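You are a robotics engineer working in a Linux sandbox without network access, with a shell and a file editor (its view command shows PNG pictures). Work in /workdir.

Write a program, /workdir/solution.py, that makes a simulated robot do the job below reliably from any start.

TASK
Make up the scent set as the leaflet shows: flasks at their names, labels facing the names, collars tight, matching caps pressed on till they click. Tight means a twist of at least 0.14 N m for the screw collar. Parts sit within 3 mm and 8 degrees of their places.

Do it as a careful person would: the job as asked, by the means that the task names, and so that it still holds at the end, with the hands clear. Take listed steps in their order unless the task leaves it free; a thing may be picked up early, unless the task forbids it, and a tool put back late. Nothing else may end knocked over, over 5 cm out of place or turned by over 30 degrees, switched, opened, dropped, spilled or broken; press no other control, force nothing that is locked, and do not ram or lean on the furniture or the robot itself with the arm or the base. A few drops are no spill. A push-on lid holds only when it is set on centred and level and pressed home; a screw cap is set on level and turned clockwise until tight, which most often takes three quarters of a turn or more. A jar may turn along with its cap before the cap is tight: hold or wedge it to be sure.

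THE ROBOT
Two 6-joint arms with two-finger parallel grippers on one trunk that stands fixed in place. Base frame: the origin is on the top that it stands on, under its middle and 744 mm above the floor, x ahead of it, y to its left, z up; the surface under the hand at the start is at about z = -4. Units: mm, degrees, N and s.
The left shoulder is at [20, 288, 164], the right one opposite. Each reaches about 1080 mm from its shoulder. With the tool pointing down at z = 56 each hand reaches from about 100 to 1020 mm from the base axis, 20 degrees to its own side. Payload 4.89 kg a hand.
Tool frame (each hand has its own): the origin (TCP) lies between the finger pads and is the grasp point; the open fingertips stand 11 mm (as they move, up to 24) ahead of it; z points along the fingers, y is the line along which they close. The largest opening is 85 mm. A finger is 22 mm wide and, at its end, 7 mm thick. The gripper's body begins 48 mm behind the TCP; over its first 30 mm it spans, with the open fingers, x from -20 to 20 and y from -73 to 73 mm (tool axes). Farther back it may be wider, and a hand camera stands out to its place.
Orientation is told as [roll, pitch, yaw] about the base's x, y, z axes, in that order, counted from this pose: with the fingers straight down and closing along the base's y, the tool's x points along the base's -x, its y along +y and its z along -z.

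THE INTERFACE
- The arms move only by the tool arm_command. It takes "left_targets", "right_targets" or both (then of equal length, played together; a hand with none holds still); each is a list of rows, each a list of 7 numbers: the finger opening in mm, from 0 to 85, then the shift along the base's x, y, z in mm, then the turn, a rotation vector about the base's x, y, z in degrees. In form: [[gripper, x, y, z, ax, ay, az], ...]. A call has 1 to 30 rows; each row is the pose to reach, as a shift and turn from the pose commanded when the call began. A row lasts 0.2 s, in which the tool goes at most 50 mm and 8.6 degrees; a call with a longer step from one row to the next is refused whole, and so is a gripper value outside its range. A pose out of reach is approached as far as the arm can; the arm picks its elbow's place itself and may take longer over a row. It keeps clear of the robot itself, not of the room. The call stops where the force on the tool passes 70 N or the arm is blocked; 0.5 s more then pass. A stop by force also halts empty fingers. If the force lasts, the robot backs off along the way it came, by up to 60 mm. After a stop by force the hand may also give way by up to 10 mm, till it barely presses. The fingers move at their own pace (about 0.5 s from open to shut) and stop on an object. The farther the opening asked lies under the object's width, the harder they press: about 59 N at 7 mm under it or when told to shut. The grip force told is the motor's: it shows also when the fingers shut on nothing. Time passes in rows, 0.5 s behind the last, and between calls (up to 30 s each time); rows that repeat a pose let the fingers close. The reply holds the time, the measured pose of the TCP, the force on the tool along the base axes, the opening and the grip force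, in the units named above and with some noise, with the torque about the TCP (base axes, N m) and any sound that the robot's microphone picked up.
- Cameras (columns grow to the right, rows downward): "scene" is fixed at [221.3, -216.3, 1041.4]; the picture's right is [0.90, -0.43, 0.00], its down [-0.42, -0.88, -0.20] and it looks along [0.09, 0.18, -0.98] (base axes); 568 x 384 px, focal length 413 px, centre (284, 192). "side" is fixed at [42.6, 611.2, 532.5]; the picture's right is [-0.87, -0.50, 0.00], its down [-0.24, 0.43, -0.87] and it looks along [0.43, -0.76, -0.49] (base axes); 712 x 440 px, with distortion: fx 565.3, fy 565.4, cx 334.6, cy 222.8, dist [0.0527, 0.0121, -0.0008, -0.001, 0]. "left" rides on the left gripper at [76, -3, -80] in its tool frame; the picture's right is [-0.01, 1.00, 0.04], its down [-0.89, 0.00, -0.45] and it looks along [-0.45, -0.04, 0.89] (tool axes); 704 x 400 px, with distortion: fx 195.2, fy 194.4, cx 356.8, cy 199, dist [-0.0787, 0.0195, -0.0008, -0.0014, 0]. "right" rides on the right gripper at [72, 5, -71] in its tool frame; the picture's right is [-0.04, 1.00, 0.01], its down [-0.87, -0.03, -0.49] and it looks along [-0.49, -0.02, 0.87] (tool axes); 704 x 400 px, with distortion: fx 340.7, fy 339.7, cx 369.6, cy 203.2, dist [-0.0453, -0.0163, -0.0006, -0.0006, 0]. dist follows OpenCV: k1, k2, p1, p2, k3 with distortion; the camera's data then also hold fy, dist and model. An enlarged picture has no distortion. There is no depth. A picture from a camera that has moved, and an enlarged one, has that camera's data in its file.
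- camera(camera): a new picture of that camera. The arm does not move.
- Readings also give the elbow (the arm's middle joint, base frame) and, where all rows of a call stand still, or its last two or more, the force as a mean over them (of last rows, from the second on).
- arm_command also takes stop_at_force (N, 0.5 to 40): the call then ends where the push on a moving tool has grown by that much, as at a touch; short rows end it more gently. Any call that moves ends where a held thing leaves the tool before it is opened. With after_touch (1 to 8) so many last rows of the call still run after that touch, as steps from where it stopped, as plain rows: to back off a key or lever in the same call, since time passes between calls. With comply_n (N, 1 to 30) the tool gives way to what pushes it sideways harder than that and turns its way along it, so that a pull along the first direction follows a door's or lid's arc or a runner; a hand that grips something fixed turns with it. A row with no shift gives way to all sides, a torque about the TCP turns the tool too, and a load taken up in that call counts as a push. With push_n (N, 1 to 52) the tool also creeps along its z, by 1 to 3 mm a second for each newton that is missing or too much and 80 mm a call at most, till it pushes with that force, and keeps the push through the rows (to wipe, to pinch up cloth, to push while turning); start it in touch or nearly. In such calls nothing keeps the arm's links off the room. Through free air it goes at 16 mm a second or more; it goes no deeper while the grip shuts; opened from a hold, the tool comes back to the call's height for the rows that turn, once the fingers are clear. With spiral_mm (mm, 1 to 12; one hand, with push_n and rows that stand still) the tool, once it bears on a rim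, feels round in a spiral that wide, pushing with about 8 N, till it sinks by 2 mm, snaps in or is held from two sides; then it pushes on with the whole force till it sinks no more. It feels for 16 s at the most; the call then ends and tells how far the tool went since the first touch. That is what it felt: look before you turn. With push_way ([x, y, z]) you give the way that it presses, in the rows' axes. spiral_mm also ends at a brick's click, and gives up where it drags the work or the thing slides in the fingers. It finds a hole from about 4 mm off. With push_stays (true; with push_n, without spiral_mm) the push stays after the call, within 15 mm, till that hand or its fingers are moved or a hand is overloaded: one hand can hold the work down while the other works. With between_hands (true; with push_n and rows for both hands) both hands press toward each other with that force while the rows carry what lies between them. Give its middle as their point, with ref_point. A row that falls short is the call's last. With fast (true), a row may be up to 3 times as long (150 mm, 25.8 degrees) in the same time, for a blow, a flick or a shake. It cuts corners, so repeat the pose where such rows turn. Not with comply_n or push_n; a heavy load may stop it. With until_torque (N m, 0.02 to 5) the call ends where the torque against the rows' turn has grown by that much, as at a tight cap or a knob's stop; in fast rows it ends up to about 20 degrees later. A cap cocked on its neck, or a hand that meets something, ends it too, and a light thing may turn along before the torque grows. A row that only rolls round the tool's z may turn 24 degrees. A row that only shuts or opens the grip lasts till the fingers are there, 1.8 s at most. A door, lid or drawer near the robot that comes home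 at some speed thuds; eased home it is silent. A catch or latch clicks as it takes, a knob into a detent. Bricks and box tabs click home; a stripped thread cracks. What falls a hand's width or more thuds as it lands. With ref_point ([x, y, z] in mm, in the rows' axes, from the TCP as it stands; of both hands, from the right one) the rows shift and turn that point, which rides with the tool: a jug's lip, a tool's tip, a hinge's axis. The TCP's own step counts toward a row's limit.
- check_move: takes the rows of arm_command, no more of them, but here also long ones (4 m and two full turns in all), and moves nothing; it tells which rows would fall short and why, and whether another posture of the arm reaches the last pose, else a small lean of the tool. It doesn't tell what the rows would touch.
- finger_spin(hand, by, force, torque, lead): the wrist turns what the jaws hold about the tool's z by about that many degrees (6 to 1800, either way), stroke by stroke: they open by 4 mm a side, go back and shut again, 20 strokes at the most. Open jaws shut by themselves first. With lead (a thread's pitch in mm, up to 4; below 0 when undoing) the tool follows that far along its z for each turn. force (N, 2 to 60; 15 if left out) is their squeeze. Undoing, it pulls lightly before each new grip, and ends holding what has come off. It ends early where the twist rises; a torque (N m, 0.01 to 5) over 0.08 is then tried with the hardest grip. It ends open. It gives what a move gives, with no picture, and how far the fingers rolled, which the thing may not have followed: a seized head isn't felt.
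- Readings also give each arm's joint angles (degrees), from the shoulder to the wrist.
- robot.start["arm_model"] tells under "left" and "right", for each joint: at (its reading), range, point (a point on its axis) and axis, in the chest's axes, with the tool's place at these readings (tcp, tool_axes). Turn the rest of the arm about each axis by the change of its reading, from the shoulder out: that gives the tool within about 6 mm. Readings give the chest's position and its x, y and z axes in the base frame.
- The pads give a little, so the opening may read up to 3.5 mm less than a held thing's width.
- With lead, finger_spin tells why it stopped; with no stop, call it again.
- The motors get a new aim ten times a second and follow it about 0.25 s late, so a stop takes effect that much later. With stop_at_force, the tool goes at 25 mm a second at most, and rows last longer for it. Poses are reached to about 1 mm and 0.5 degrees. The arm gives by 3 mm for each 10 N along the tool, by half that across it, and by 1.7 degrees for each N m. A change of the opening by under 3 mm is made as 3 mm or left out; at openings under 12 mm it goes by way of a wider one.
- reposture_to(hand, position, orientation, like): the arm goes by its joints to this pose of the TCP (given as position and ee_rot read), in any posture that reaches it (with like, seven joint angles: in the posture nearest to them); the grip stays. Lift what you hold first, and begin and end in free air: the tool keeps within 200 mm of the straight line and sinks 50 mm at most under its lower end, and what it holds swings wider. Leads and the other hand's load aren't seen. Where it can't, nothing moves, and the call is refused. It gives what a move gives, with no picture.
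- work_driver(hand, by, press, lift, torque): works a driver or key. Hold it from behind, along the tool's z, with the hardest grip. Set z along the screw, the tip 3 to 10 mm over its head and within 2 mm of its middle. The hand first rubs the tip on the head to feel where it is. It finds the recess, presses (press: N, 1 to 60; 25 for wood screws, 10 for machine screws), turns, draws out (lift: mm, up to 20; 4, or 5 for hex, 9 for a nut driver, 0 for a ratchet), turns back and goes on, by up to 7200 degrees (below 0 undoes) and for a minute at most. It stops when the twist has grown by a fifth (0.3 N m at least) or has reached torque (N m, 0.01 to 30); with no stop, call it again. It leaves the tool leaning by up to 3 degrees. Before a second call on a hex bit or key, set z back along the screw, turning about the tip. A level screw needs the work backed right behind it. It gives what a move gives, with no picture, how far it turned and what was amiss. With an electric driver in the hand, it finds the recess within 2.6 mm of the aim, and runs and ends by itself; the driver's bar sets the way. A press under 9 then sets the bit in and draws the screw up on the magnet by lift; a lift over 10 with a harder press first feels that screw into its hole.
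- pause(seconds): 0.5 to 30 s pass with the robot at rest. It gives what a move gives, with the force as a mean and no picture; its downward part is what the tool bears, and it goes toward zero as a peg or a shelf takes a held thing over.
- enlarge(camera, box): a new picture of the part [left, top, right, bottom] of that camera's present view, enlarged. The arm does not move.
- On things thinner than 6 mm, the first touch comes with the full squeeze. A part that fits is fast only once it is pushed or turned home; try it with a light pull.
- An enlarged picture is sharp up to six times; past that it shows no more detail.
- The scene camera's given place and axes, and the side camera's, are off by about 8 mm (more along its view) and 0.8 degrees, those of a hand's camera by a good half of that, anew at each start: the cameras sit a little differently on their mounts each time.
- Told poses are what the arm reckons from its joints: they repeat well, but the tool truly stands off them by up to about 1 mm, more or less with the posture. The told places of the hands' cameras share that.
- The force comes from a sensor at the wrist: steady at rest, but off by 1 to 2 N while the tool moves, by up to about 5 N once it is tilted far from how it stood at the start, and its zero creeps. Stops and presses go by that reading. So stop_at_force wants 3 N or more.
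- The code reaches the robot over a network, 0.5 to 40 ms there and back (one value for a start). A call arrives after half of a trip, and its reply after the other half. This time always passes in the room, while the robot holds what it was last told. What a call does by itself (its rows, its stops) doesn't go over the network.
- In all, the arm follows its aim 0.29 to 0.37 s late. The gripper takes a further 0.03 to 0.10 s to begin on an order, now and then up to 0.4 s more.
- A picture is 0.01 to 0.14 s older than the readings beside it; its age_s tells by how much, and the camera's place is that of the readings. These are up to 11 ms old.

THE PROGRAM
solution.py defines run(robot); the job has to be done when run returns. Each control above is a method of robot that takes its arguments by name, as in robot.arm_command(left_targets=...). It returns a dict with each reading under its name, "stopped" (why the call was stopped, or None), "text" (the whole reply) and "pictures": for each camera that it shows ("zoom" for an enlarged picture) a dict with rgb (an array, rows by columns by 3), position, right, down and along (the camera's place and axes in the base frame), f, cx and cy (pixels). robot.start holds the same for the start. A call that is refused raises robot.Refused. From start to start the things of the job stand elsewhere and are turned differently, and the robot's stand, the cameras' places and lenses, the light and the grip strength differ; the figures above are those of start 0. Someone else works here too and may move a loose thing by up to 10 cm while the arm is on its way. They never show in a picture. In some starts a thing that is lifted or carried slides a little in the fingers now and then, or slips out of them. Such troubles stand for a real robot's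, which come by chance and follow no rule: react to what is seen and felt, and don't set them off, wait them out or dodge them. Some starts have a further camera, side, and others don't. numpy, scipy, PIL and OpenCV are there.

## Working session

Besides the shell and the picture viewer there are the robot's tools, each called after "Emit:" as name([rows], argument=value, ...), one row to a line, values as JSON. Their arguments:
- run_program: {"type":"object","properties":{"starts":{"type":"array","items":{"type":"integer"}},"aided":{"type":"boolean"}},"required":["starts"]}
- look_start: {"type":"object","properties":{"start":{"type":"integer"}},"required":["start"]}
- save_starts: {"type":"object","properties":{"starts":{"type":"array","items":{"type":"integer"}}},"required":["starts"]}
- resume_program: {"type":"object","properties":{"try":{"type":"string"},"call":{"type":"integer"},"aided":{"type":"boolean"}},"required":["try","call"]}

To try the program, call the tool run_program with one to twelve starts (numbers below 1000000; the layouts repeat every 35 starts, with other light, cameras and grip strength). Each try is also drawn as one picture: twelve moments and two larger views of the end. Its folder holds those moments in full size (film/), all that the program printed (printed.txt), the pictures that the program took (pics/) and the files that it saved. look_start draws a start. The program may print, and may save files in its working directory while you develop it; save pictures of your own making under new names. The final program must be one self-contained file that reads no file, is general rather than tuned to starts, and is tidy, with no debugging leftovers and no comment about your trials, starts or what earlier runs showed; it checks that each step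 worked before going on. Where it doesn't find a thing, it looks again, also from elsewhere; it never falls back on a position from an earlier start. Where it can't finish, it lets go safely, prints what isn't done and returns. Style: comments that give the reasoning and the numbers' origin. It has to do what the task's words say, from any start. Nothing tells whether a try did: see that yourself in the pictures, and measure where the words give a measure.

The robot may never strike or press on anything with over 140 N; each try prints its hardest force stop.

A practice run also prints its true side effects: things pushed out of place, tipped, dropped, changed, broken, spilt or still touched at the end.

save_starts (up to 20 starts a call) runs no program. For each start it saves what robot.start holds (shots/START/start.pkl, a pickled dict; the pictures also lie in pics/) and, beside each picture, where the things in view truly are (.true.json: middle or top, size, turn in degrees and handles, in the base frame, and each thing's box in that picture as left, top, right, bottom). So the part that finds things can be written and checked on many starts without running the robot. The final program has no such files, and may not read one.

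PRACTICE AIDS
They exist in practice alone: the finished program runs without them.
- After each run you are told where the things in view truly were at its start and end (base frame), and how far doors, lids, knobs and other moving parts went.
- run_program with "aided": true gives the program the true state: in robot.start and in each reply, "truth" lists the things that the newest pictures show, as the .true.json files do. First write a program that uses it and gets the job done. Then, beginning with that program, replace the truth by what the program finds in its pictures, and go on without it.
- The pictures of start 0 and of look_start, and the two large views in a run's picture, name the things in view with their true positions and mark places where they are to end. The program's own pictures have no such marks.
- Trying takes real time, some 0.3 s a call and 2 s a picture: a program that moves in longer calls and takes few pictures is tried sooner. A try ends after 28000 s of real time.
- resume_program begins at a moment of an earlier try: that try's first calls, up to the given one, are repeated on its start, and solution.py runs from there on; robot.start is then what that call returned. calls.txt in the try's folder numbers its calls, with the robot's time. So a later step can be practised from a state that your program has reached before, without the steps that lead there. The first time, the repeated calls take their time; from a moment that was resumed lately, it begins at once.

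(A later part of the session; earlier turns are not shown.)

```bash
cd /workdir && cat src/f_grasp.py src/g_bench.py
```

```text
# ---------------------------------------------------------------- choosing a grasp

SPARE = 7.0      # air between each open pad and the part
STEEPEST = 58.0  # leant any farther, the gripper's body would touch the table


def slant_of(tool, frame):
    """How far the tool will lean once the part that it holds is upright."""
    return angle_between(tool[:3, 2], -frame[:3, 2])


def span(kind, tool, frame):
    """The part's width along the closing line."""
    line = np.abs(tool[:3, 1] @ frame[:3, :2])
    return kind.width * (line.sum() if kind is FLASK else length(line))


def underfoot(arm, kind, frame):
    """The robot keeps its fingers 100 mm from the foot's axis. A part hardly farther off is
    reached only with the fingers spread round the foot, and with a shallow grasp."""
    return arm.radius(apply(frame, UP * kind.heart)) < 120


def opening_for(arm, kind, tool, frame):
    return 85 if underfoot(arm, kind, frame) else span(kind, tool, frame) + 2 * SPARE


def likeness(tool, other):
    """2 for nearly the same grasp, 1 where only the fingertips come to the same places, else 0."""
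    if length((tool - other)[:3, 3]) > 20 or abs(tool[:3, 1] @ other[:3, 1]) < 0.85:
        return 0
    return 2 if length(turn_vector(tool[:3, :3] @ other[:3, :3].T)) < 25 else 1


def awkwardness(kind, tool, frame):
    """A cost for closing off the level, or off square to a flask's faces."""
    excess = span(kind, tool, frame) - kind.width * length(frame[:3, 0])
    return 10 * abs(tool[2, 1]) + 0.7 * excess


def grasps(kind, frame, shallow=False):
    """Tool poses that pinch the part across its axis, closing along a line that is about level."""
    axes, ground = rigid(frame)[:3, :3], lowest(kind.shape, frame)
    lines = np.array([axes @ level(yaw) for yaw in range(0, 360, 9 if shallow else 18)])
    slopes = np.abs(lines[:, 2])
    lines = lines[slopes < slopes.min() + (0.1 if kind is PUMP else 0.35)]
    tools = []
    for y, lean in itertools.product(lines, (0, 15, -15, 30, -30, 44, -44, 57, -57)):
        upward = unit(UP - y * y[2])
        z = turn(y * lean) @ -upward
        x, way = np.cross(y, z), axes.T @ z
        if way[2] > 0.1 and kind is PUMP:  # the pads would lie on its flange
            continue
        # The 22 mm wide fingertip is set so that its leading corner ends at the given height
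        # on the part, and its lowest corner no less than 2.5 mm over the ground.
        corner = 11 * length(way[:2])
        height = kind.tips + corner if way[2] < 0.3 else kind.top - 9 - corner
        tip = apply(frame, [*(0 if shallow else 11) * way[:2], height])
        least = ground + 2.5 + 11 * abs(x[2]) + (kind.width / 2 + 8) * abs(y[2])
        tip += upward * max(least - tip[2], 0) / upward[2]
        tools.append(pose(tip - z * tip_ahead(kind.width), np.column_stack([x, y, z])))
    return tools


class Room:
    """Free space: a point is free where some view sees bare mat or table through it."""

    def __init__(self, views, floor, kind, frame):
        self.floor, self.kind, self.maps = floor, kind, []
        for view in views:
            rim = int(5 * view.pixels_per_mm(frame[:3, 3])) // 2 * 2 + 3
            part = cv2.dilate(view.silhouette(kind.shape, frame), np.ones((rim, rim)))
            free = np.uint8((bare_ground(view) | part) * view.unblocked())
            inside, outside = (cv2.distanceTransform(mask, cv2.DIST_L2, 3)
                               for mask in (free, 1 - free))
            self.maps.append((view, np.pad((inside - outside)[1:-1, 1:-1], 1,
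                                           constant_values=-1e5)))

    def clearance(self, points):
        return np.max([headroom(self.floor, points)]
                      + [view.sample(gaps, view.project(points)) / view.pixels_per_mm(points)
                         for view, gaps in self.maps], axis=0)

    def costs(self, arm, tools, frame):
        """For each pose of the hand, open round the part at this frame, how deep it comes into
        what may be occupied. Above 14 or so it touches what is there."""
        points = np.array([arm.hand(tool, opening_for(arm, self.kind, tool, frame))
                           for tool in tools])
        bulk = np.s_[:, len(np.vstack(finger_pieces(0))):]  # only the fingers may come low
        gaps, over_mat = self.clearance(points), points[bulk][..., 2] - self.floor[2, 3]
        gaps[bulk] = np.minimum(gaps[bulk], over_mat)
        depths = np.clip(8 - gaps, 0, 40)
        return (depths ** 3).sum(1) ** (1 / 3) / 2 + 100 * (over_mat.min(1) < 3)


def headroom(floor, points):
    """How far points are above all things. Baskets and finished flasks are 105 to 115 mm tall;
    the leaflet rises behind the mat, leaning back, to 240 mm."""
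    x, _, z = np.moveaxis(apply(inverse(floor), points), -1, 0)
    return np.minimum(z - 115, np.maximum(z - 245, 210 + 0.35 * z - x))


# ---------------------------------------------------------------- looking about

# A part's frame, whether it is known which way round the part goes, and the room about it.
Found = namedtuple("Found", "frame facing room")


class Bench:
    """Both arms, and what is known of the place where they work."""

    def __init__(self, robot):
        self.left, self.right = Arm(robot, "left"), Arm(robot, "right")
        self.arm = None                 # the one at work; the other is parked
        self.tray = pose([285, 0, 30])  # only where the search for it begins
        self.trays = {}                 # the arms' reckonings differ by a millimetre or so
        self.scents = SCENTS            # pocket by pocket, once the name tags are read
        self.fitted = []                # (kind, pocket) of what is in the tray
        self.overviews, self.ruled_out = [], []

    @property
    def scale(self):
        return length(self.tray[:3, 0])

    @property
    def floor(self):
        """A frame on the mat under the tray."""
        return self.tray @ pose(-UP * TRAY_HEIGHT)

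    @property
    def cruising(self):
        """The TCP's height at which the fingertips pass over everything on the table."""
        return self.floor[2, 3] + 150

    def place_of(self, pocket, height):
        return self.tray @ pose([0, POCKETS[pocket], height - POCKET_DEPTH])

    def contents(self, but=None):
        """The (shape, frame) pairs of what is in the tray, but for one pocket if that is given."""
        return [(kind.shape, self.place_of(pocket, kind.seat))
                for kind, pocket in self.fitted if pocket != but]

    def use(self, arm):
        if self.arm is not arm:
            if self.arm:
                self.arm.park()
            self.arm, self.tray = arm, self.trays.get(arm, self.tray)
            self.overviews = []

    def look_from(self, tool):
        arm = self.arm
        arm.grip(85)
        if headroom(self.floor, arm.bulk(tool)).min() < 5 or not arm.can_reach(tool, self.cruising):
            return False
        try:
            arm.go(tool, self.cruising)
        except Failed as trouble:
            print(f"Looking about: {trouble}")
            return False
        return True

    def overview(self, x, y):
        """A picture from straight above this place, or from as near to that as the arm gets."""
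        for farther in (0, 40, -40, 80):
            below = np.array([x + farther, y, 0])
            if self.look_from(self.arm.viewpoint(below, 0, 0, 340, self.arm.camera_lean - 5)):
                return self.arm.picture(box_corners([40, 540], [y - 400, y + 400], [0]))
        return None

    def search_tray(self, height_play):
        """Find the tray, first where it was last seen. Gives the overview that shows it."""
        for x, y in (self.tray[:2, 3], (280, -150), (280, 150), (350, 0), (220, 0)):
            if not (view := self.overview(x - 15, y)):
                continue
            guesses = [pose([x, y + aside, self.tray[2, 3]], turn(UP * yaw) * self.scale)
                       for aside in (-160, 0, 160) for yaw in range(-39, 40, 3)]
            support, tray = match_tray(view, guesses, 110, [8, 8, height_play, 0, 0, 3, 0])
            if support > 0.45:
                self.tray = tray
                return view
        raise Failed("the tray was not found")

    def calibrate(self):
        """View the tray with the wrist turned, leant and at several distances."""
        arm = self.arm
        for _ in range(3):
            overview = self.search_tray(height_play=15)
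            middle, sightings = arm.middle_yaw(pose(self.tray[:3, 3], TOOL_DOWN)), []
            for wrist, aside, slant, distance, ahead in (
                    (25, 0, 0, 310, 22), (70, -50, 42, 240, 15), (130, 30, 15, 250, 28),
                    (-15, 50, 25, 230, 25), (-65, -30, 8, 240, 28), (-120, 0, 35, 300, 18)):
                point, heading = apply(self.tray, [-10, aside, 0]), middle + arm.mirror * wrist
                if not any(self.look_from(arm.viewpoint(point, heading, lean, distance, ahead))
                           for lean in (slant, (slant + ahead) / 2, ahead)):
                    continue
                view = arm.picture(apply(self.tray, TRAY.points * 1.1))
                support, seen = match_tray(view, [self.tray], 30, [5, 5, 10, 1, 1, 3, 0])
                if support > 0.75:
                    sightings.append(view.edges(TRAY, seen, 0.8))
            if len(sightings) < 4:
                continue
            miss, tray = solve_camera(arm, sightings, self.tray)
            if miss < 0.4:
                self.tray = self.trays[arm] = tray
                views = [edges.view for edges in sightings]
                bare = apply(tray, box_corners([24], range(-120, 121, 10), [0]))
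                white = median_colour(views, bare)
                arm.white = white / white.mean()
                arm.table_saturation = np.median(overview.hsv[1][tinted(overview, "table") > 0.5])
                self.scents = read_tags(views, tray)
                return
        raise Failed(f"the {arm.side} camera's views of the tray do not agree")

    def survey(self, offset):
        """Look over the working arm's side of the mat; offset shifts the viewpoints."""
        self.search_tray(height_play=0)
        tour = (-50, 60), (-50, 200), (-50, 340), (150, 340), (150, 200), (150, 60)
        places = [apply(self.floor, [x + offset / 2, self.arm.mirror * (y - offset), 0])
                  for x, y in tour]
        self.overviews = [view for x, y, _ in places if (view := self.overview(x, y))]
        self.ruled_out = []
        if len(self.overviews) < 2:
            raise Failed("the arm can't get over the mat to look")

    def candidates(self, kind, tint):
        """Where the overviews may show such a part, likeliest first."""
        places, likely = blobs(self.overviews, kind, tint, self.floor), []
        if kind is PUMP:  # the rack first, then whatever may be a fallen pump
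            places = [(score / 2, point) for score, point in places]
            places += standing_pumps(self.overviews, self.floor)
        taken = [self.place_of(pocket, 0)[:3, 3] for _, pocket in self.fitted]
        for score, point in places:
            x, y, z = apply(inverse(self.floor), point)
            if any(length((point - other)[:2]) < 20 for other in taken + self.ruled_out):
                continue
            on_tray = abs(x) < 45 and abs(y) < 145
            usual = -150 < x < 215 and y * self.arm.mirror > -10 and not on_tray
            if z > 50:  # the rack is along the mat's far edge
                usual = usual and x > 90
            likely.append((score if usual else score / 3, point))
        return [point for _, point in ranked(likely)]

    def viewpoints(self, point, headings):
        """Visit places that see the point from well apart, in the order of these headings."""
        used = []
        for apart, heading in itertools.product((85, 55, 25), headings):
            if all(abs(wrap(heading - other)) > apart for other in used):
                if any(self.look_from(self.arm.viewpoint(point, heading, slant, 245, ahead))
                       for slant, ahead in ((33, 28), (33, 10), (46, 10))):
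                    used.append(heading)
                    yield

    def examine(self, kind, tint, point):
        """Close views of a candidate. Gives None if it isn't such a part."""
        room = Room(self.overviews, self.floor, kind, pose(point - UP * kind.heart))
        middle = self.arm.middle_yaw(pose(point, TOOL_DOWN))

        def merit(heading):  # a free line of sight, and little turning of the wrist
            sight = point + np.outer([50, 80, 110], UP - 0.65 * level(heading))
            return min(room.clearance(sight).min(), 15) - abs(wrap(heading - middle)) / 20

        headings = sorted(range(0, 360, 30), key=merit, reverse=True)
        reach = 60 if kind in (FLASK, PUMP) else 40
        close, wide, found = [], [], None
        for _ in itertools.islice(self.viewpoints(point, headings), 4):
            close.append(self.arm.picture(point + box_corners(*[(-reach, reach)] * 2, [-20, 20]))
                         .behind(self.contents()))
            wide.append(self.arm.picture(point + box_corners(*[(-150, 150)] * 2, [0])))
            if len(close) < 2:
                continue
            score, frame = identify(close, kind, tint, point, self.floor)
            if score >= kind.sure:
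                frame = straightened(kind, frame)
                facing = labelled(close, frame) if kind is FLASK else frame
                found = Found(frame if facing is None else facing, facing is not None,
                              Room(self.overviews + wide, self.floor, kind, frame))
                if facing is not None or frame[2, 2] < 0.7:
                    break
            elif score < kind.sure - 0.12 or len(close) > 2:  # a near miss gets a third view
                break
        return found

    def leads(self, kind, tint, last_seen):
        """Places to look for a part; where they run out, look again and from elsewhere."""
        looks = [(0, 5), (90, 7)]  # a survey's offset, and how many of its candidates count
        for offset, count in [(None, 2)] * bool(self.overviews) + looks:
            if offset is not None:
                self.survey(offset)
            if last_seen is not None:
                yield apply(last_seen, UP * kind.heart)
                last_seen = None
            yield from self.candidates(kind, tint)[:count]

    def find(self, kind, tint, last_seen):
        for point in self.leads(kind, tint, last_seen):
            self.ruled_out.append(point)
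            found = self.examine(kind, tint, point)
            if found and length((apply(found.frame, UP * kind.heart) - point)[:2]) > 30:
                # It is at the edge of these views, and may be cut off.
                found = self.examine(kind, tint, apply(found.frame, UP * kind.heart)) or found
            if found:
                return found
        raise BeyondArm(f"the {self.arm.side} arm finds no {kind.name}")
```

```bash
cd /workdir && cat src/a_head.py src/c_arm.py src/d_parts.py
```

```text
"""Make up the scent set: flasks into the tray, then pumps, collars and caps.

Units are mm, degrees and N. A pose is a 4 x 4 matrix in the base frame.
"""
import contextlib
import copy
import itertools
from collections import Counter, deque, namedtuple
from functools import cache, cached_property

import cv2
import numpy as np
from scipy import ndimage, signal
from scipy.spatial import ConvexHull, KDTree
from scipy.spatial.transform import Rotation


class Failed(Exception):
    """A step did not work; the message says what was seen or felt."""


class BeyondArm(Failed):
    """The arm at work can't find a part or get at it; later it may, or the other arm may."""


# ---------------------------------------------------------------- geometry

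UP = np.array([0.0, 0.0, 1.0])
TOOL_DOWN = np.diag([-1.0, 1.0, -1.0])  # the tool's axes at roll, pitch, yaw = 0


def turn(vector):
    return Rotation.from_rotvec(np.array(vector, float), degrees=True).as_matrix()


def turn_vector(axes):
    return Rotation.from_matrix(axes).as_rotvec(degrees=True)


def pose(position=(0, 0, 0), axes=np.eye(3)):
    matrix = np.eye(4)
    matrix[:3, :3] = axes
    matrix[:3, 3] = position
    return matrix


def shifted(frame, shift):
    return pose(frame[:3, 3] + shift, frame[:3, :3])


def rigid(frame):
    """The frame without the scale that a thing's frame carries."""
    return pose(frame[:3, 3], frame[:3, :3] / length(frame[:3, 0]))


def inverse(frame):
    return np.linalg.inv(frame)


def apply(frame, points):
    return np.asarray(points, float) @ frame[:3, :3].T + frame[:3, 3]


def length(vector):
    return np.linalg.norm(vector, axis=-1)


def unit(vector):
    return vector / np.maximum(length(vector), 1e-9)[..., None]


def level(heading):
    """The level unit vector with this heading."""
    return turn(UP * heading)[:, 0]


def heading_of(vector):
    return np.degrees(np.arctan2(vector[1], vector[0]))


def wrap(angle, period=360):
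    return (angle + period / 2) % period - period / 2


def swing(start, end):
    """The rotation vector of the shortest turn between two directions."""
    return unit(np.cross(start, end)) * angle_between(start, end)


def angle_between(a, b):
    return np.degrees(np.arctan2(length(np.cross(a, b)), a @ b))


def tool_axes(yaw, lean=(0, 0, 0)):
    """Fingers down, turned by yaw, then leant by a level rotation vector."""
    return turn(lean) @ turn(UP * yaw) @ TOOL_DOWN


def yaw_and_lean(frame):
    lean = swing(-UP, frame[:3, 2])
    return heading_of(-turn(lean).T @ frame[:3, 0]), lean


def box_corners(x, y, z):
    return np.array(list(itertools.product(x, y, z)), float)


# ---------------------------------------------------------------- arms

ROW_MM, ROW_DEG, ROWS = 42.0, 7.5, 30  # a little inside the interface's limits
WRIST_RANGE = 165.0                    # joint 6 ends at 175 degrees
OVER_LEAFLET = 230.0                   # rising on from here, the hand passes over the leaflet
LIFT = 50.0                            # straight up from a grasp: this frees the longest part


class Arm:
    """One arm with its gripper and its camera."""

    def __init__(self, robot, side):
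        self.robot, self.side = robot, side
        self.mirror = 1 if side == "left" else -1
        self.foot = np.array(robot.start["arm_model"][side]["point"][0], float)
        self.heard, self.trail = "", deque(maxlen=2 * ROWS)
        self.read(robot.start)
        self.aim, self.opening = self.tool, min(self.width, 85.0)
        self.lens = robot.start["pictures"][side]
        self.mount = inverse(self.tool) @ camera_pose(self.lens)
        self.camera_lean = -np.degrees(np.arcsin(self.mount[0, 2]))
        self.camera_error = np.eye(4)
        self.white, self.table_saturation = np.ones(3, np.float32), 0.3
        # Parked straight ahead of its foot, its shoulder, which stands out sideways, is clear of
        # the tray. The other arm's wrist can pass under this one's; the camera is turned outward.
        self.parking = pose([520, self.mirror * 300, 420], tool_axes(-self.mirror * 90))
        self.other_hand = KDTree(self.hand(self.parking, 0) * [1, -1, 1])

    def read(self, reply):
        def value(name):
            return np.array(reply[f"{self.side}_{name}"], float)

        axes = Rotation.from_euler("xyz", value("ee_rot"), degrees=True).as_matrix()
        self.tool = pose(value("position"), axes @ TOOL_DOWN)
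        self.force, self.width = value("force"), float(value("gripper_width"))
        self.heard += str(reply.get("heard") or "")
        return reply

    @property
    def position(self):
        return self.tool[:3, 3].copy()

    def radius(self, points):
        return length((points - self.foot)[..., :2])

    def rows(self, steps):
        """Rows for these poses, with rotation vectors that run on past half a turn."""
        rows, last = [], np.zeros(3)
        for step in steps:
            vector = turn_vector(step[:3, :3] @ self.aim[:3, :3].T)
            last = min((vector + unit(vector) * 360 * turns for turns in (-1, 0, 1)),
                       key=lambda other: length(other - last))
            rows.append([self.opening, *(step[:3, 3] - self.aim[:3, 3]), *last])
        return np.array(rows).tolist()

    def play(self, steps, **options):
        """One call. Rows count from the commanded pose, which self.aim keeps track of."""
        reply = self.read(self.robot.arm_command(**{f"{self.side}_targets": self.rows(steps)},
                                                 **options))
        if "out of reach" in reply["text"]:
            reply["stopped"] = reply["stopped"] or "fell short of its aim"
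        reached = np.argmin([np.abs(step - self.tool).sum() for step in steps])
        self.trail += [self.aim, *steps[:reached]]
        miss = self.position - steps[-1][:3, 3]
        twist = turn_vector(self.tool[:3, :3] @ steps[-1][:3, :3].T)
        if reply["stopped"]:
            share = 1.0
        elif length(self.force) > 2.5:  # the arm gives way, its command does not
            share = 0.0
        else:  # friction leaves about 0.3 mm by chance; a lasting miss is an error of the aim
            share = 0.25 if length(miss) < 1.5 and length(twist) < 1 else 1.0
        self.aim = varied(steps[-1], [*(miss * share), *(twist * share), 0])
        return reply

    def grip(self, opening):
        opening = min(round(opening), 85)
        if opening != self.opening:
            self.opening = opening
            self.play([self.aim])

    def middle_axes(self, tool):
        """The tool's axes at this pose, but with joint 6 in the middle of its range.

        From the arm model: the wrist's centre lies 242 mm behind the TCP and 133 mm
        beside the arm's plane, and joint 6 reads zero when the tool's x lies in that plane.
        """
        wrist = (apply(tool, [0, 0, -242]) - self.foot)[:2]
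        aside = np.degrees(np.arcsin(min(133 / length(wrist), 1)))
        across = level(heading_of(wrist) + self.mirror * aside + 90)
        z = tool[:3, 2]
        x = unit(np.cross(across, z))
        return np.column_stack([x, np.cross(z, x), z])

    def middle_yaw(self, tool):
        return yaw_and_lean(self.middle_axes(tool))[0]

    def bulk(self, tool):
        """Points on the gripper's body, on the camera, and on the two wrist joints."""
        body = lathed((38, -80), (42, -150))[::4]
        camera = apply(self.mount, box_corners([-24, 24], [-24, 24], [-28, 3]))
        joint = lathed((45, -45), (45, 45))[::4] + apply(tool, [0, 0, -242])
        return np.vstack([apply(tool, body), apply(tool, camera),
                          joint, joint + self.middle_axes(tool)[:, 0] * 100])

    def hand(self, tool, opening):
        return np.vstack([apply(tool, np.vstack(finger_pieces(opening))), self.bulk(tool)])

    def wrist_angle(self, tool):
        return wrap(yaw_and_lean(tool)[0] - self.middle_yaw(tool))

    def line(self, start, end, count):
        """Places between two poses: straight, but bent round the foot, where the arm can't go."""
        places = np.linspace(start[:3, 3], end[:3, 3], count)
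        out = (places - self.foot) * [1, 1, 0]
        least = np.linspace(*np.minimum(length(out[[0, -1]]), 300), count)
        return places + unit(out) * np.maximum(least - length(out), 0)[:, None]

    def leg(self, start, end):
        """Poses from start to end, a row apart, turning the way round that joint 6 allows."""
        yaws = [self.middle_yaw(tool) + self.wrist_angle(tool) for tool in (start, end)]
        leans = [yaw_and_lean(tool)[1] for tool in (start, end)]
        sweep = abs(yaws[1] - yaws[0]) + length(leans[1] - leans[0])
        way = 20 * length(np.diff(self.line(start, end, 21), axis=0)).max()
        count = int(max(way / ROW_MM, sweep / ROW_DEG)) + 2
        steps = zip(self.line(start, end, count),
                    np.linspace(*yaws, count), np.linspace(*leans, count))
        return [pose(place, tool_axes(yaw, lean)) for place, yaw, lean in steps][1:]

    def legs(self, stations):
        return [self.leg(start, end) for start, end in zip([self.aim, *stations], stations)
                if not np.allclose(start, end)] or [[self.aim]]

    def can_follow(self, stations):
        """Ask the robot, which reckons with the fingers as they stand now. Also keep well off
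        the other hand, which is parked as this one's mirror image."""
        if any(abs(self.wrist_angle(tool)) > WRIST_RANGE for tool in stations[2:]):
            return False
        legs = self.legs(stations)
        stride = sum(map(len, legs)) // (ROWS - len(legs)) + 1
        steps = [step for leg in legs for step in leg[::-stride][::-1]]
        points = np.vstack([self.hand(step, 85) for step in steps])
        if self.other_hand.query(points)[0].min() < 55:  # the points lie up to 90 mm apart
            return False
        try:
            reply = self.robot.check_move(**{f"{self.side}_targets": self.rows(steps)})
        except self.robot.Refused:
            return False
        return f"{self.side} hand would fall short" not in reply

    def move(self, *stations):
        steps = [step for leg in self.legs(stations) for step in leg]
        for first in range(0, len(steps), ROWS):
            reply = self.play(steps[first:first + ROWS])
            if reply["stopped"]:
                raise Failed(f"the {self.side} arm {reply['stopped']}")

    def feel(self, *stations, pace):
        """Go on by pace mm a row till 5 N tell of a touch. Gives the height that is left."""
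        steps = []
        for start, end in zip([self.aim, *stations], stations):
            count = int(length((end - start)[:3, 3]) / pace) + 2
            steps += [pose(place, end[:3, :3])
                      for place in np.linspace(start[:3, 3], end[:3, 3], count)[1:]]
        for first in range(0, len(steps), ROWS):
            if self.play(steps[first:first + ROWS], stop_at_force=5)["stopped"]:
                break
        return self.position[2] - stations[-1][2, 3]

    def above(self, tool):
        """Where the way straight up from a pose ends. Near the foot the shoulder overhangs."""
        return shifted(tool, UP * np.interp(self.radius(tool[:3, 3]), [120, 170], [10, LIFT]))

    def climb(self, tool, height):
        """Two stations from a pose up to a height: straight up, then back along the tool.
        That takes a hand that leans in under the shoulder away from it."""
        free = shifted(tool, UP * max(min(height, self.above(tool)[2, 3]) - tool[2, 3], 0))
        return [free, shifted(free, tool[:3, 2] / tool[2, 2] * max(height - free[2, 3], 0))]

    def routes(self, target, height):
        """Two ways over this height: the direct one, and one that turns the hand far out."""
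        up, down = self.climb(self.aim, height), self.climb(target, height)[::-1]
        far_out = pose([*self.parking[:2, 3], OVER_LEAFLET + 60], TOOL_DOWN)
        return [*up, *down, target], [*up, far_out, *down, target]

    def can_reach(self, target, height, *further):
        return any(self.can_follow([*route, *further]) for route in self.routes(target, height))

    def go(self, target, height, short=0):
        """Go to the target, or stop this much higher on the way down to it."""
        direct, roundabout = self.routes(target, height)
        stations = direct if self.can_follow(direct) else roundabout
        if short:
            stations[-2:] = self.climb(target, target[2, 3] + short)[1:]
        self.move(*stations)

    def park(self):
        """An arm that the rest of the robot hems in first backs out the way it came."""
        for step in list(self.trail)[::-2]:
            if self.can_reach(self.parking, OVER_LEAFLET):
                break
            self.move(step)
        self.go(self.parking, OVER_LEAFLET)
        self.grip(0)

    def picture(self, points=None):
        """An enlarged, undistorted picture of these points, or of the whole view."""
        size = np.array(self.lens["rgb"].shape[1::-1])
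        low, high = np.zeros(2), size
        if points is not None:
            seen = apply(inverse(self.tool @ self.mount @ self.camera_error), points)
            slope = seen[:, :2] / np.maximum(seen[:, 2:], 10)
            pixels = slope * self.lens["f"] + [self.lens["cx"], self.lens["cy"]]
            middle = np.clip((pixels.min(0) + pixels.max(0)) / 2, size / 12, size * 11 / 12)
            half = np.maximum(np.ptp(pixels, axis=0) / 2, size / 12)  # sharp up to six times
            low, high = np.maximum(middle - half, 0), np.minimum(middle + half, size)
        reply = self.robot.enlarge(camera=self.side, box=[int(v) for v in (*low, *high)])
        return View(reply["pictures"]["zoom"], self)

    def viewpoint(self, point, heading, slant, distance, ahead=25):
        """The tool's pose from which the camera sees a point.

        The line of sight has this heading, leans by slant from the vertical and by ahead
        from the tool's z (the camera's own axis leans by 20 to 30 degrees).
        """
        axes = tool_axes(heading, level(heading - 90) * (slant - ahead))
        sight = axes @ turn([0, -ahead, 0])[:, 2]
        return pose(point - sight * distance - axes @ self.mount[:3, 3], axes)


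# ---------------------------------------------------------------- the parts

# Sizes were measured in calibrated close views, for a tray with a pitch of 66.3 mm. The whole
# set scales with the tray; each thing's frame carries that scale.
# The tray's frame lies on its top amid the pockets, with the name tags toward -x.
POCKETS = [(1.5 - index) * 66.3 for index in range(4)]  # along the tray's y
TRAY_HEIGHT, POCKET_DEPTH = 25.0, 15.7
TRAY = Shape([box_corners([-39.05, 31.75], [-136.5, 136.5], [-0.01, 0])],
             [rectangle((-35.7, -21.3), (y - 24.25, y + 24.25), 0.3) for y in POCKETS]
             + [rectangle((-17, 17), (y - 17, y + 17), 0) for y in POCKETS], spacing=3)
ROUND_POCKET = Shape([box_corners([-38, 38], [-38, 38], [0, 20])])  # what a close view takes in


def flask_shape():
    corner = ring(2.3, 0, 12)[:4] + [14, 14, 0]
    square = np.vstack([corner @ turn(UP * angle).T for angle in (0, 90, 180, 270)])
    body = np.vstack([square, square + UP * 54.5, square * 0.96 + UP * 55.7, ring(8.4, 57.3)])
    return Shape([body, lathed((8.2, 56), (8.2, 67.8))], [ring(6.15, 67.8)])


LABEL = box_corners([-16.3], range(-9, 10, 2), range(19, 51))  # on a flask's -x face
PUMP_HEAD = Shape([lathed((5.95, 58), (5.95, 80.7), (5.15, 81.7)),
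                   lathed((8.7, 56.9), (8.7, 58.5))], [ring(5.15, 81.7)])
WHOLE_PUMP = Shape(PUMP_HEAD.pieces + [lathed((1.9, 0), (1.9, 41)),
                                       lathed((4.5, 40), (4.5, 57.5))], [ring(5.15, 81.7)])
COLLAR_SHAPE = Shape([lathed((12.7, 0), (12.7, 15.4), (10.7, 16.5)),
                      lathed((9.3, 15), (9.3, 20.7))],
                     [ring(9.6, 0)[::-1], ring(12.7, 15.4), ring(6.6, 20.7)])
CAP_SHAPE = Shape([lathed((13.45, 0), (13.45, 27), (11.9, 29.2)), lathed((13.7, 0.9), (13.7, 3.9))],
                  [ring(10.4, 0)[::-1], ring(13.45, 27), ring(11.9, 29.2)])

# A part's frame has its origin at its lower end and z up its axis. Along that axis, heart is
# the middle of what shows best, and the fingertips come down to tips. Counted from the
# pocket's floor, its lower end meets the work at entry, comes to rest at touch, is home at seat.
# sure is a score of identify() that the part reaches and its look-alikes don't.
Kind = namedtuple("Kind", "name shape width top heart tips entry touch seat sure")
FLASK = Kind("flask", flask_shape(), 32.6, 67.9, 28.0, 29.0, POCKET_DEPTH, 0.0, 0.0, 0.58)
PUMP = Kind("pump", WHOLE_PUMP, 11.9, 81.7, 62.0, 61.5, 67.9, 11.5, 11.5, 0.56)
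COLLAR = Kind("collar", COLLAR_SHAPE, 25.0, 20.7, 10.0, 3.5, 93.2, 64.5, 58.4, 0.7)
CAP = Kind("cap", CAP_SHAPE, 26.9, 29.2, 14.5, 7.0, 93.2, 75.3, 74.0, 0.68)
STEPS = FLASK, PUMP, COLLAR, CAP  # the leaflet's order


@cache
def stack_under(kind):
    """The parts that come before this one, put together, as one shape in the flask's frame."""
    parts = STEPS[:STEPS.index(kind)]
    return Shape([piece + UP * part.seat for part in parts for piece in part.shape.pieces],
                 [loop + UP * part.seat for part in parts for loop in part.shape.loops])


# Hue, its play and the least saturation, once a picture is balanced on the tray's white top.
# A scent's tag, flask and cap share one colour.
SCENTS = "rose", "violet", "lime", "amber"
TINTS = {"rose": (340, 24, 0.2), "violet": (281, 22, 0.28), "lime": (98, 22, 0.36),
         "amber": (28, 17, 0.6), "gold": (42, 16, 0.5),
         "mat": (228, 28, 0.06), "table": (120, 50, 0.08)}


def ramp(excess, width):
    return np.clip(0.5 + excess / width, 0, 1)


def tinted(view, tint):
    """How well each pixel fits a tint, from 0 to 1."""
    hue, saturation, brightness = view.hsv
    if tint == "pale":
        ground = np.maximum(tinted(view, "mat"), tinted(view, "table"))
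        light = ramp(brightness / np.median(brightness) - 0.8, 0.2)
        return ramp(0.25 - saturation, 0.1) * light * (1 - ground * ramp(saturation - 0.1, 0.04))
    middle, play, least = TINTS[tint]
    if tint == "lime":  # the table is green too, but duller
        least = max(least, view.arm.table_saturation + 0.13)
    return ramp(play - np.abs(wrap(hue - middle)), 8) * ramp(saturation - least, least / 4)


def bare_ground(view):
    """A mask of the wide stretches of mat and of table in a view."""
    saturation = view.hsv[1]
    ground = np.zeros(saturation.shape, bool)
    for tint, most in (("mat", 0.35), ("table", view.arm.table_saturation + 0.13)):
        patches, _ = ndimage.label((tinted(view, tint) > 0.5) & (saturation < most))
        ground |= (np.bincount(patches.ravel())[patches] > ground.size / 100) & (patches > 0)
    return cv2.medianBlur(np.uint8(ground), 5)
```

```bash
cd /workdir && cat src/e_see.py; cat dev/hooks.py dev/drop.py
```

```text
# ---------------------------------------------------------------- recognising things

def match_tray(view, guesses, reach, spread):
    """The tray as one view shows it: a bright bar first, then its tags and pockets."""
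    brightness = view.rgb.max(2)
    bright = np.clip(brightness / np.percentile(brightness, 97), 0, 1)
    _, rough = best_of(slide(view, TRAY, guesses, bright, reach, grain=2))
    _, rough = best_of(slide(view, TRAY, [rough], bright, 10, grain=2))
    # Its side walls are bright too and pull the rough match aside, so start beside it as well.
    beside = [(x, y, 0, 0, 0, 0, 0) for x in (0, -9, 9) for y in (0, -14, 14)][1:]
    return fit_nearby([view], TRAY, rough, spread, beside, (10, 8, 5, 3, 2, 1, 0.8))


def solve_camera(arm, sightings, tray):
    """Solve for the camera's error on its mount and the tray's pose and size together.

    The told camera is off by up to 15 mm along its view, but the arm's moves are good to a
    fraction of a millimetre, so the views agree on one tray only with the right correction.
    """
    spread = np.array([4, 4, 10, 0.5, 0.5, 0.5, 30, 30, 30, 0.01, 0.01, 10, 5])

    def misses(state):
        change = state * spread
        arm.camera_error = pose(change[:3], turn(change[3:6]))
        return np.concatenate([edges.misses(varied(tray, change[6:])) for edges in sightings])

    strength = np.concatenate([edges.strength for edges in sightings])
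    state = np.zeros(len(spread))
    for tolerance in (20, 2, 0.4):
        state = solve(misses, state, strength, tolerance)
    return np.median(np.abs(misses(state))), varied(tray, (state * spread)[6:])


def median_colour(views, points):
    return np.median(np.vstack([view.colours_at(points)[view.sees(points)] for view in views]), 0)


def read_tags(views, tray):
    """Which scent each pocket is for, by the colour of its name tag."""
    hues = []
    for y in POCKETS:
        tag = apply(tray, box_corners([-34, -23], y + np.linspace(-22, 22, 12), [0]))
        hues.append(cv2.cvtColor(median_colour(views, tag)[None, None], cv2.COLOR_RGB2HSV)[0, 0, 0])
    return min(itertools.permutations(SCENTS), key=lambda scents: sum(
        abs(wrap(hue - TINTS[scent][0])) for hue, scent in zip(hues, scents)))


GRID = 1.5  # the step of the maps that are searched for parts


def plane(floor, height):
    """A level grid over the mat and the table round it. floor is a frame under the tray."""
    x, y = np.mgrid[-260:260:GRID, -540:540:GRID]
    return apply(floor, np.dstack([x, y, np.full(x.shape, height)]))


def summits(score, points):
    """The (score, point) pairs of a map's peaks."""
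    peaks = score == ndimage.maximum_filter(score, int(40 / GRID), mode="constant", cval=1)
    return [(worth, point) for worth, point in zip(score[peaks], points[peaks]) if worth > 0.03]


def blobs(views, kind, tint, floor):
    """Places where the views agree on a free-standing thing of this tint and size."""
    layers = []
    for view in views:
        seen, solid = view.unblocked(), 1 - bare_ground(view)
        layers.append(np.dstack([seen, seen * solid, seen * solid * tinted(view, tint)]))

    def blurred(image, size):
        return cv2.GaussianBlur(image, (0, 0), size / GRID)

    def score(points):
        seen, solid, share = cv2.split(sum(view.sample(layer, view.project(points))
                                           for view, layer in zip(views, layers)))
        solid = ((solid + 0.01) / (seen + 0.01)) ** 4
        share = solid * np.sqrt(blurred(share / np.maximum(seen, 2), kind.width / 6))
        patch = blurred(share, kind.width * 0.3) - blurred(share, kind.width * 1.2)
        return patch * (1 - blurred(solid, 35)) ** 2

    planes = plane(floor, 7), plane(floor, TRAY_HEIGHT + 10)  # on the mat, and on the tray
    low, high = map(score, planes)
    return summits(np.maximum(low, high), np.where((low > high)[..., None], *planes))


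def circles(views, points, radius):
    """How plainly the views show a level circle round each point of a plane, from 0 to 1.

    Edges are complex numbers with twice their heading, so that it is all one which side is dark.
    """
    edges, count = 0, 0
    for view in views:
        pixels = view.project(points)
        seen = view.sample(cv2.erode(view.unblocked(), np.ones((7, 7))), pixels)
        x, y = np.gradient(np.log(view.sample(view.rgb, pixels) + 20), axis=(0, 1))
        edge = ((x + 1j * y) ** 2).sum(2)
        edges, count = edges + seen * edge / (abs(edge) + 0.06 ** 2), count + seen
    x, y = np.mgrid[-9:10, -9:10] * GRID
    rim = np.exp(-((np.hypot(x, y) - radius) / 1.2) ** 2)
    rim = rim / rim.sum() * np.exp(-2j * np.arctan2(y, x))
    return np.maximum(signal.fftconvolve(edges / np.maximum(count, 2), rim, "same").real, 0)


def standing_pumps(views, floor):
    """Pumps mirror the rack's colour, but their flange and top show as two circles.
    In the rack they hang 2.5 mm above the mat."""
    flanges, hearts, tops = (plane(floor, z + 2.5) for z in (57.5, PUMP.heart, PUMP.top - 0.5))
    return summits(np.sqrt(circles(views, flanges, 8.7) * circles(views, tops, 5.7)), hearts)


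def crossing(eyes, points):
    """The place nearest to the lines from the eyes through the points, and its worst miss."""
    across = [np.eye(3) - np.outer(way, way) for way in unit(np.subtract(points, eyes))]
    place = np.linalg.solve(sum(across), sum(a @ eye for a, eye in zip(across, eyes)))
    return place, max(length(a @ (place - eye)) for a, eye in zip(across, eyes))


def showing(kind, frame):
    """The shape to look for: the rack or a flask hides a standing pump's tube."""
    return PUMP_HEAD if kind is PUMP and frame[2, 2] > 0.8 else kind.shape


def rough_poses(views, evidences, kind, point, attitudes):
    """Each attitude, placed where its silhouette best covers the evidence in all views."""
    frames = [pose(point, axes) @ pose(-UP * kind.heart) for axes in attitudes]
    shape = showing(kind, frames[0])
    middle, poses = shape.points.mean(0), []
    reach = 45 if kind is FLASK else 22  # the small parts have look-alikes 38 mm away
    slid = [slide(view, shape, frames, evidence, reach) for view, evidence in zip(views, evidences)]
    for frame, matches in zip(frames, zip(*slid)):
        place, miss = crossing([view.eye for view in views],
                               [apply(match, middle) for _, match in matches])
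        score = np.mean([score for score, _ in matches]) - miss / 50
        poses.append((score, shifted(frame, place - apply(frame, middle))))
    return ranked(poses)


def banded(views, cap):
    """From 0 to 1, how plainly a gold band shows near the cap's open end."""
    contrasts = []
    for view in views:
        band, wall = (apply(cap, ring(13.45, z)) for z in (2.4, 8))
        facing = (unit(band - band.mean(0)) * unit(view.eye - band)).sum(1) > 0.2
        a, b = view.colours_at(band), view.colours_at(wall)
        contrasts += list(length((a - b) / (a + b + 20))[facing & view.sees(band)])
    return min(np.mean(contrasts or [0]) / 0.15, 1)


def necked(views, flask):
    """Whether the flask's neck is at this end. End for end its body fits just as well, but then
    under a quarter of the neck's outline has edges, against a half or more."""
    hits = [(edges.strength * (np.abs(edges.misses(flask)) < 0.5))[edges.points[:, 2] > 57]
            for view in views if (edges := view.edges(FLASK.shape, flask, 0.6))]
    return np.concatenate([[0], *hits]).mean() > 0.35


def attitude_groups(kind):
    """Lists of like attitudes: first standing and lying, then propped up on something."""
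    spins = range(0, 90, 22) if kind is FLASK else [0]
    quarters = range(0, 360, 90)
    plain = [([0], 0, range(0, 90, 10) if kind is FLASK else [0])]
    plain += [(range(yaw, yaw + 90, 9), 90, [0]) for yaw in quarters]
    if kind is not PUMP:  # the others can stand on their heads
        plain.append(([0], 180, spins))
    propped = [(range(yaw, yaw + 90, 23), tilt, spins) for tilt in (20, 45, 70) for yaw in quarters]
    for groups in (plain, propped):
        yield [[turn(UP * yaw) @ turn([tilt, 0, 0]) @ turn(UP * spin)
                for yaw in yaws for spin in spins] for yaws, tilt, spins in groups]


def judge(views, kind, cover, rough, floor):
    """Fit a rough pose. Gives a score from 0 to 1, the frame, and the cover that it began with."""
    support, frame = fit_nearby(views, showing(kind, rough), rough,
                                [3, 3, 3, 4, 4, 4 * (kind is FLASK), 0], each_way(3, 3, 3),
                                about=rough @ pose(UP * kind.heart))
    score = 0.75 * support + 0.25 * cover
    if kind is CAP:
        score -= 0.15 * (1 - banded(views, frame))
    if kind is FLASK and not necked(views, frame):
        score -= 0.15
    borne = -16 < lowest(kind.shape, frame) - floor[2, 3] < 65  # from the table to the rack
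    return borne * score, frame, cover


def identify(views, kind, tint, point, floor):
    """How a part near this point stands or lies. Gives a score from 0 to 1 and the frame."""
    evidences = [tinted(view, tint) for view in views]
    trials = [(0.0, None, 0.0)]
    if kind is PUMP:  # in the rack it mirrors the wood, and may hardly look pale
        standing = pose(point, floor[:3, :3]) @ pose(-UP * kind.heart)
        trials.append(judge(views, kind, 0.3, standing, floor))
    for handicap, groups in zip((0, 0.12), attitude_groups(kind)):
        roughs = [rough for attitudes in groups for rough in
                  rough_poses(views, evidences, kind, point, floor[:3, :3] @ attitudes)[:2]]
        trials += [judge(views, kind, cover - handicap, rough, floor)
                   for cover, rough in ranked(roughs)[:12] if cover > 0.15]
        score, frame, cover = best_of(trials)
        if 0.4 < score < 0.8:
            # Where a view is misled, the part lies along another's line of sight, or end for end.
            others = [shifted(frame, unit(view.eye - frame[:3, 3]) * step)
                      for view in views for step in (-8, 8)]
            others.append(frame @ pose(UP * 2 * kind.heart, turn([180, 0, 0])))
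            trials += [judge(views, kind, cover, other, floor) for other in others]
        if best_of(trials)[0] > 0.72:
            break
    return best_of(trials)[:2]


def locate(view, name, shape, frame):
    """Where a thing stands that is known to a few millimetres, and to its height exactly."""
    support, frame = fit_nearby([view], shape, frame, [2, 2, 0, 0, 0, 1, 0], each_way(3, 3))
    if support < 0.5:
        raise Failed(f"the {name} is no longer where it was")
    return frame


def straightened(kind, frame):
    """The frame set upright, if it is off that by no more than a fit's noise."""
    tilt = swing(frame[:3, 2], UP)
    if length(tilt) > (1.8 if kind is PUMP else 4):
        return frame
    return varied(frame, [0, 0, 0, *tilt, 0], pose(apply(frame, UP * kind.heart)))


def bears_label(views, flask):
    """Whether the flask's -x face has the label, or None if no view shows that face.

    The glass mirrors the ground, so colour doesn't tell. But down a bare face the colour runs
    smoothly (it ripples by under 0.035), while paper and print make it jump (by over 0.09).
    """
    points, ripples = apply(flask, LABEL), []
    for view in views:
        facing = -unit(view.eye - points.mean(0)) @ unit(flask[:3, 0])
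        if facing > 0.2 and view.sees(points).mean() > 0.8:
            profile = np.log(view.colours_at(points) + 20).reshape(10, -1, 3).mean(0)
            ripple = profile - ndimage.gaussian_filter1d(profile, 2.5, axis=0, mode="nearest")
            ripples.append((facing, length(ripple[3:-3]).mean()))
    return bool(best_of(ripples)[1] > 0.055) if ripples else None


def labelled(views, flask):
    """The flask's frame turned so that its label is on -x, or None if the views can't tell."""
    faces = [flask @ pose(axes=turn(UP * angle)) for angle in range(0, 360, 90)]
    labels = [bears_label(views, face) for face in faces]
    for mark in (True, None):  # the face that shows it, else the only one that isn't seen
        if mark in labels:
            return faces[labels.index(mark)] if labels.count(mark) == 1 else None
    return None




# ======== development hooks
import pickle, time, traceback, sys
LOG=open('log.txt','w');T0=time.time();CLOCK=[0];NC=[0]
def print(*a):
    LOG.write('%4d %4d '%(CLOCK[0],NC[0])+' '.join(str(x) for x in a)+'\n');LOG.flush()
np.set_printoptions(suppress=True,precision=1,linewidth=200,floatmode='fixed')
NV=[0];TRUTH=[None];J=[None]
_vi=View.__init__
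def _view_init(self,picture,arm):
    _vi(self,picture,arm);self.n=NV[0];NV[0]+=1
    tag=[f.name for f in traceback.extract_stack() if f.name not in('g','picture','picture_of','_view_init','<listcomp>')][-2:]
    j=J[0]
    pickle.dump(dict(pic={k:v for k,v in picture.items() if k!='rgb'},tag=tag[-1],tags=tag,truth=TRUTH[0],tray=j.tray,held=j.held,fitted=[(k.name,p) for k,p in j.fitted],arm={k:getattr(arm,k) for k in('side','tool','width','camera_error','white','mount','table_saturation')}),open('v%03d.pkl'%self.n,'wb'))
View.__init__=_view_init
def extra(r):
    return {k:(v[:90] if k=='stopped' else v) for k,v in r.items() if not k.startswith(('stopped in','head pan','left_','right_','chest','left joints','right joints','clock')) and k not in('text','pictures','truth') and v is not None}
class Spy:
    def __init__(s,r): s._r=r
    def __getattr__(s,n):
        f=getattr(s._r,n)
        if n in('start','Refused'):return f
        def g(**k):
            NC[0]+=1;r=f(**k);CLOCK[0]=r.get('clock',CLOCK[0])
            if r.get('truth'): TRUTH[0]=r['truth']
            if n in('arm_command','finger_spin'):
                a='left' if 'left_targets' in k or k.get('hand')=='left' else 'right';e=extra(r)
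                if 'changed by as' in str(e.get('stopped')):e['stopped']='touch'
                if e or 'push_n' in k: print('   >',{x:y for x,y in k.items() if 'targets' not in x},r[a+'_position'],'F',r[a+'_force'],'w',r[a+'_gripper_width'],e)
            return r
        return g
def spy(owner,name,fmt):
    f=owner[name] if isinstance(owner,dict) else getattr(owner,name)
    def g(*a,**k):
        r=f(*a,**k)
        try:
            m=fmt(r,*a,**k)
            if m is not None: print(' ',*([] if name.startswith('fit') else [name]),*m)
        except Exception as e: print('spy',name,repr(e))
        return r
    if isinstance(owner,dict): owner[name]=g
    else: setattr(owner,name,g)
def fs(f): return 'None' if f is None else '%s h%.1f t%.1f'%(f[:3,3],heading_of(f[:3,0]),angle_between(f[:3,2],UP))
def ts(t): return '%s y%.0f l%.0f'%(t[:3,3],yaw_and_lean(t)[0],length(yaw_and_lean(t)[1]))
def df(a,b,ax=np.eye(3)):
    r=ax.T@turn_vector(rigid(b)[:3,:3]@rigid(a)[:3,:3].T);s=100*(length(b[:3,0])/length(a[:3,0])-1)
    return 'd%s'%(ax.T@(b[:3,3]-a[:3,3]))+(' r%s'%r if length(r)>.1 else '')+(' s%.1f'%s if abs(s)>.05 else '')
G=globals()
def _fitlog(r,views,shape,frame,spread,*a,**k):
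    c=sys._getframe(2).f_code.co_name
    if c in('identify','judge','match_tray','fit_nearby'):return
    if c=='locate':
        c=sys._getframe(2).f_locals['name']
        if r[0]>.85 and length((r[1]-frame)[:3,3])<1.2:return
    return (c,'v%d'%views[0].n,'%.2f'%r[0],df(frame,r[1],J[0].arm.tool[:3,:3] if c in('pick','see_in_hand') else np.eye(3)))
spy(G,'fit',_fitlog);spy(G,'fit_nearby',_fitlog)
spy(G,'match_tray',lambda r,v,*a:(v.n,fs(r[1]),'%.2f'%r[0]) if r[0]<.85 else None)
spy(G,'solve_camera',lambda r,arm,s,t:(arm.side,len(s),fs(r[1]),'s %.4f miss %.2f'%(length(r[1][:3,0]),r[0])))
spy(G,'identify',lambda r,V,k,t,p,s:(k.name,t,[v.n for v in V],p,'%.2f'%r[0],fs(r[1])))
spy(Job,'plan',lambda r,j,k,p,f,facing,room,tried:(ts(r[0]),'cost %.1f'%room.costs(j.arm,[r[0]],f)[0],'span %.0f'%span(k,r[0],f),'->',ts(r[1]),r[2]))
spy(Job,'pick',lambda r,j,k,f,g:('w',j.arm.width,'held',j.held[:3,3]))
spy(Job,'finish',lambda r,j,k,p:('=====',k.name,p,True,'real %d'%(time.time()-T0)))
def _feel(r,a,*s,**k):
    fr=sys._getframe(2)
    if fr.f_code.co_name=='insert':
        L=fr.f_locals;return (L['kind'].name,'try',L['attempt'],'gap %.1f'%(r-3),'MISS' if r-3>2.8 else '')
spy(Arm,'feel',_feel)
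def _play(r,a,steps,**k):
    if sys._getframe(2).f_code.co_name=='press': return (a.position,a.force)
spy(Arm,'play',_play)
spy(Job,'inspect',lambda r,j,k,p:(apply(inverse(j.place_of(p,k.seat)),r[:3,3]),))
_ji=Job.__init__
def _job_init(self,robot):
    for side in('left','right'):
        if side not in robot.start['pictures']: robot.start['pictures'][side]=robot.camera(camera=side)['pictures'][side]
    _ji(self,robot);J[0]=self
Job.__init__=_job_init
def verdict(robot):
    j=J[0];T=robot.camera(camera='scene').get('truth')
    if not T:return
    T=T['things'] if isinstance(T,dict) else T
    bad=[];C=dict(rose='pink',violet='purple',lime='green',amber='orange');worst=0
    for p,sc in enumerate(j.scents):
        for k,n in zip(STEPS,(sc+' flask','spray pump','screw collar',C[sc]+' flask cap')):
            want=j.place_of(p,k.seat+k.top/2)[:3,3]
            c=[t for t in T if t['name']==n]
            if not c: bad.append((n,'unseen'));continue
            t=min(c,key=lambda t:length(t['centre']-want));e=t['centre']-want;worst=max(worst,abs(e).max())
            if abs(e).max()>2.5 or t['tilt']>3 or k is FLASK and abs(wrap(t['yaw']+90-heading_of(j.tray[:3,0])))>5: bad.append((n,p,e.round().tolist(),t['tilt']))
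    print('VERDICT','OK' if not bad else bad,'worst %.1f'%worst,'tray moved',df(j.trays[j.arm],j.tray))
_run=run
def run(robot):
    try:_run(Spy(robot));verdict(robot)
    except Exception: print(traceback.format_exc())

# practice only: let parts fall on the way, to exercise the recovery
_ins=Job.insert;DROP={};RNG=[None]
def _insert(self,kind,pocket,over):
    if RNG[0] is None:
        RNG[0]=np.random.default_rng(int(abs(self.tray[1,3])*1000))
        for k,n in zip(STEPS,(2,1,1,2)):
            for p in RNG[0].permutation(4)[:n]: DROP[k,int(p)]=1
    if DROP.pop((kind,pocket),0):
        a=self.arm;legs=a.legs(a.routes(over,self.carrying(kind,self.held))[0]);steps=[s for l in legs for s in l]
        k=int(RNG[0].integers(1,min(len(steps),27)));steps=steps[:k+2]
        rows=a.rows(steps)
        for r in rows[k:]: r[0]=a.width+10
        a.read(a.robot.arm_command(**{a.side+'_targets':rows}));a.aim=a.tool;a.opening=0;a.play([a.aim]*5)
        raise Failed('DEV DROP at %s'%a.position)
    return _ins(self,kind,pocket,over)
Job.insert=_insert
```

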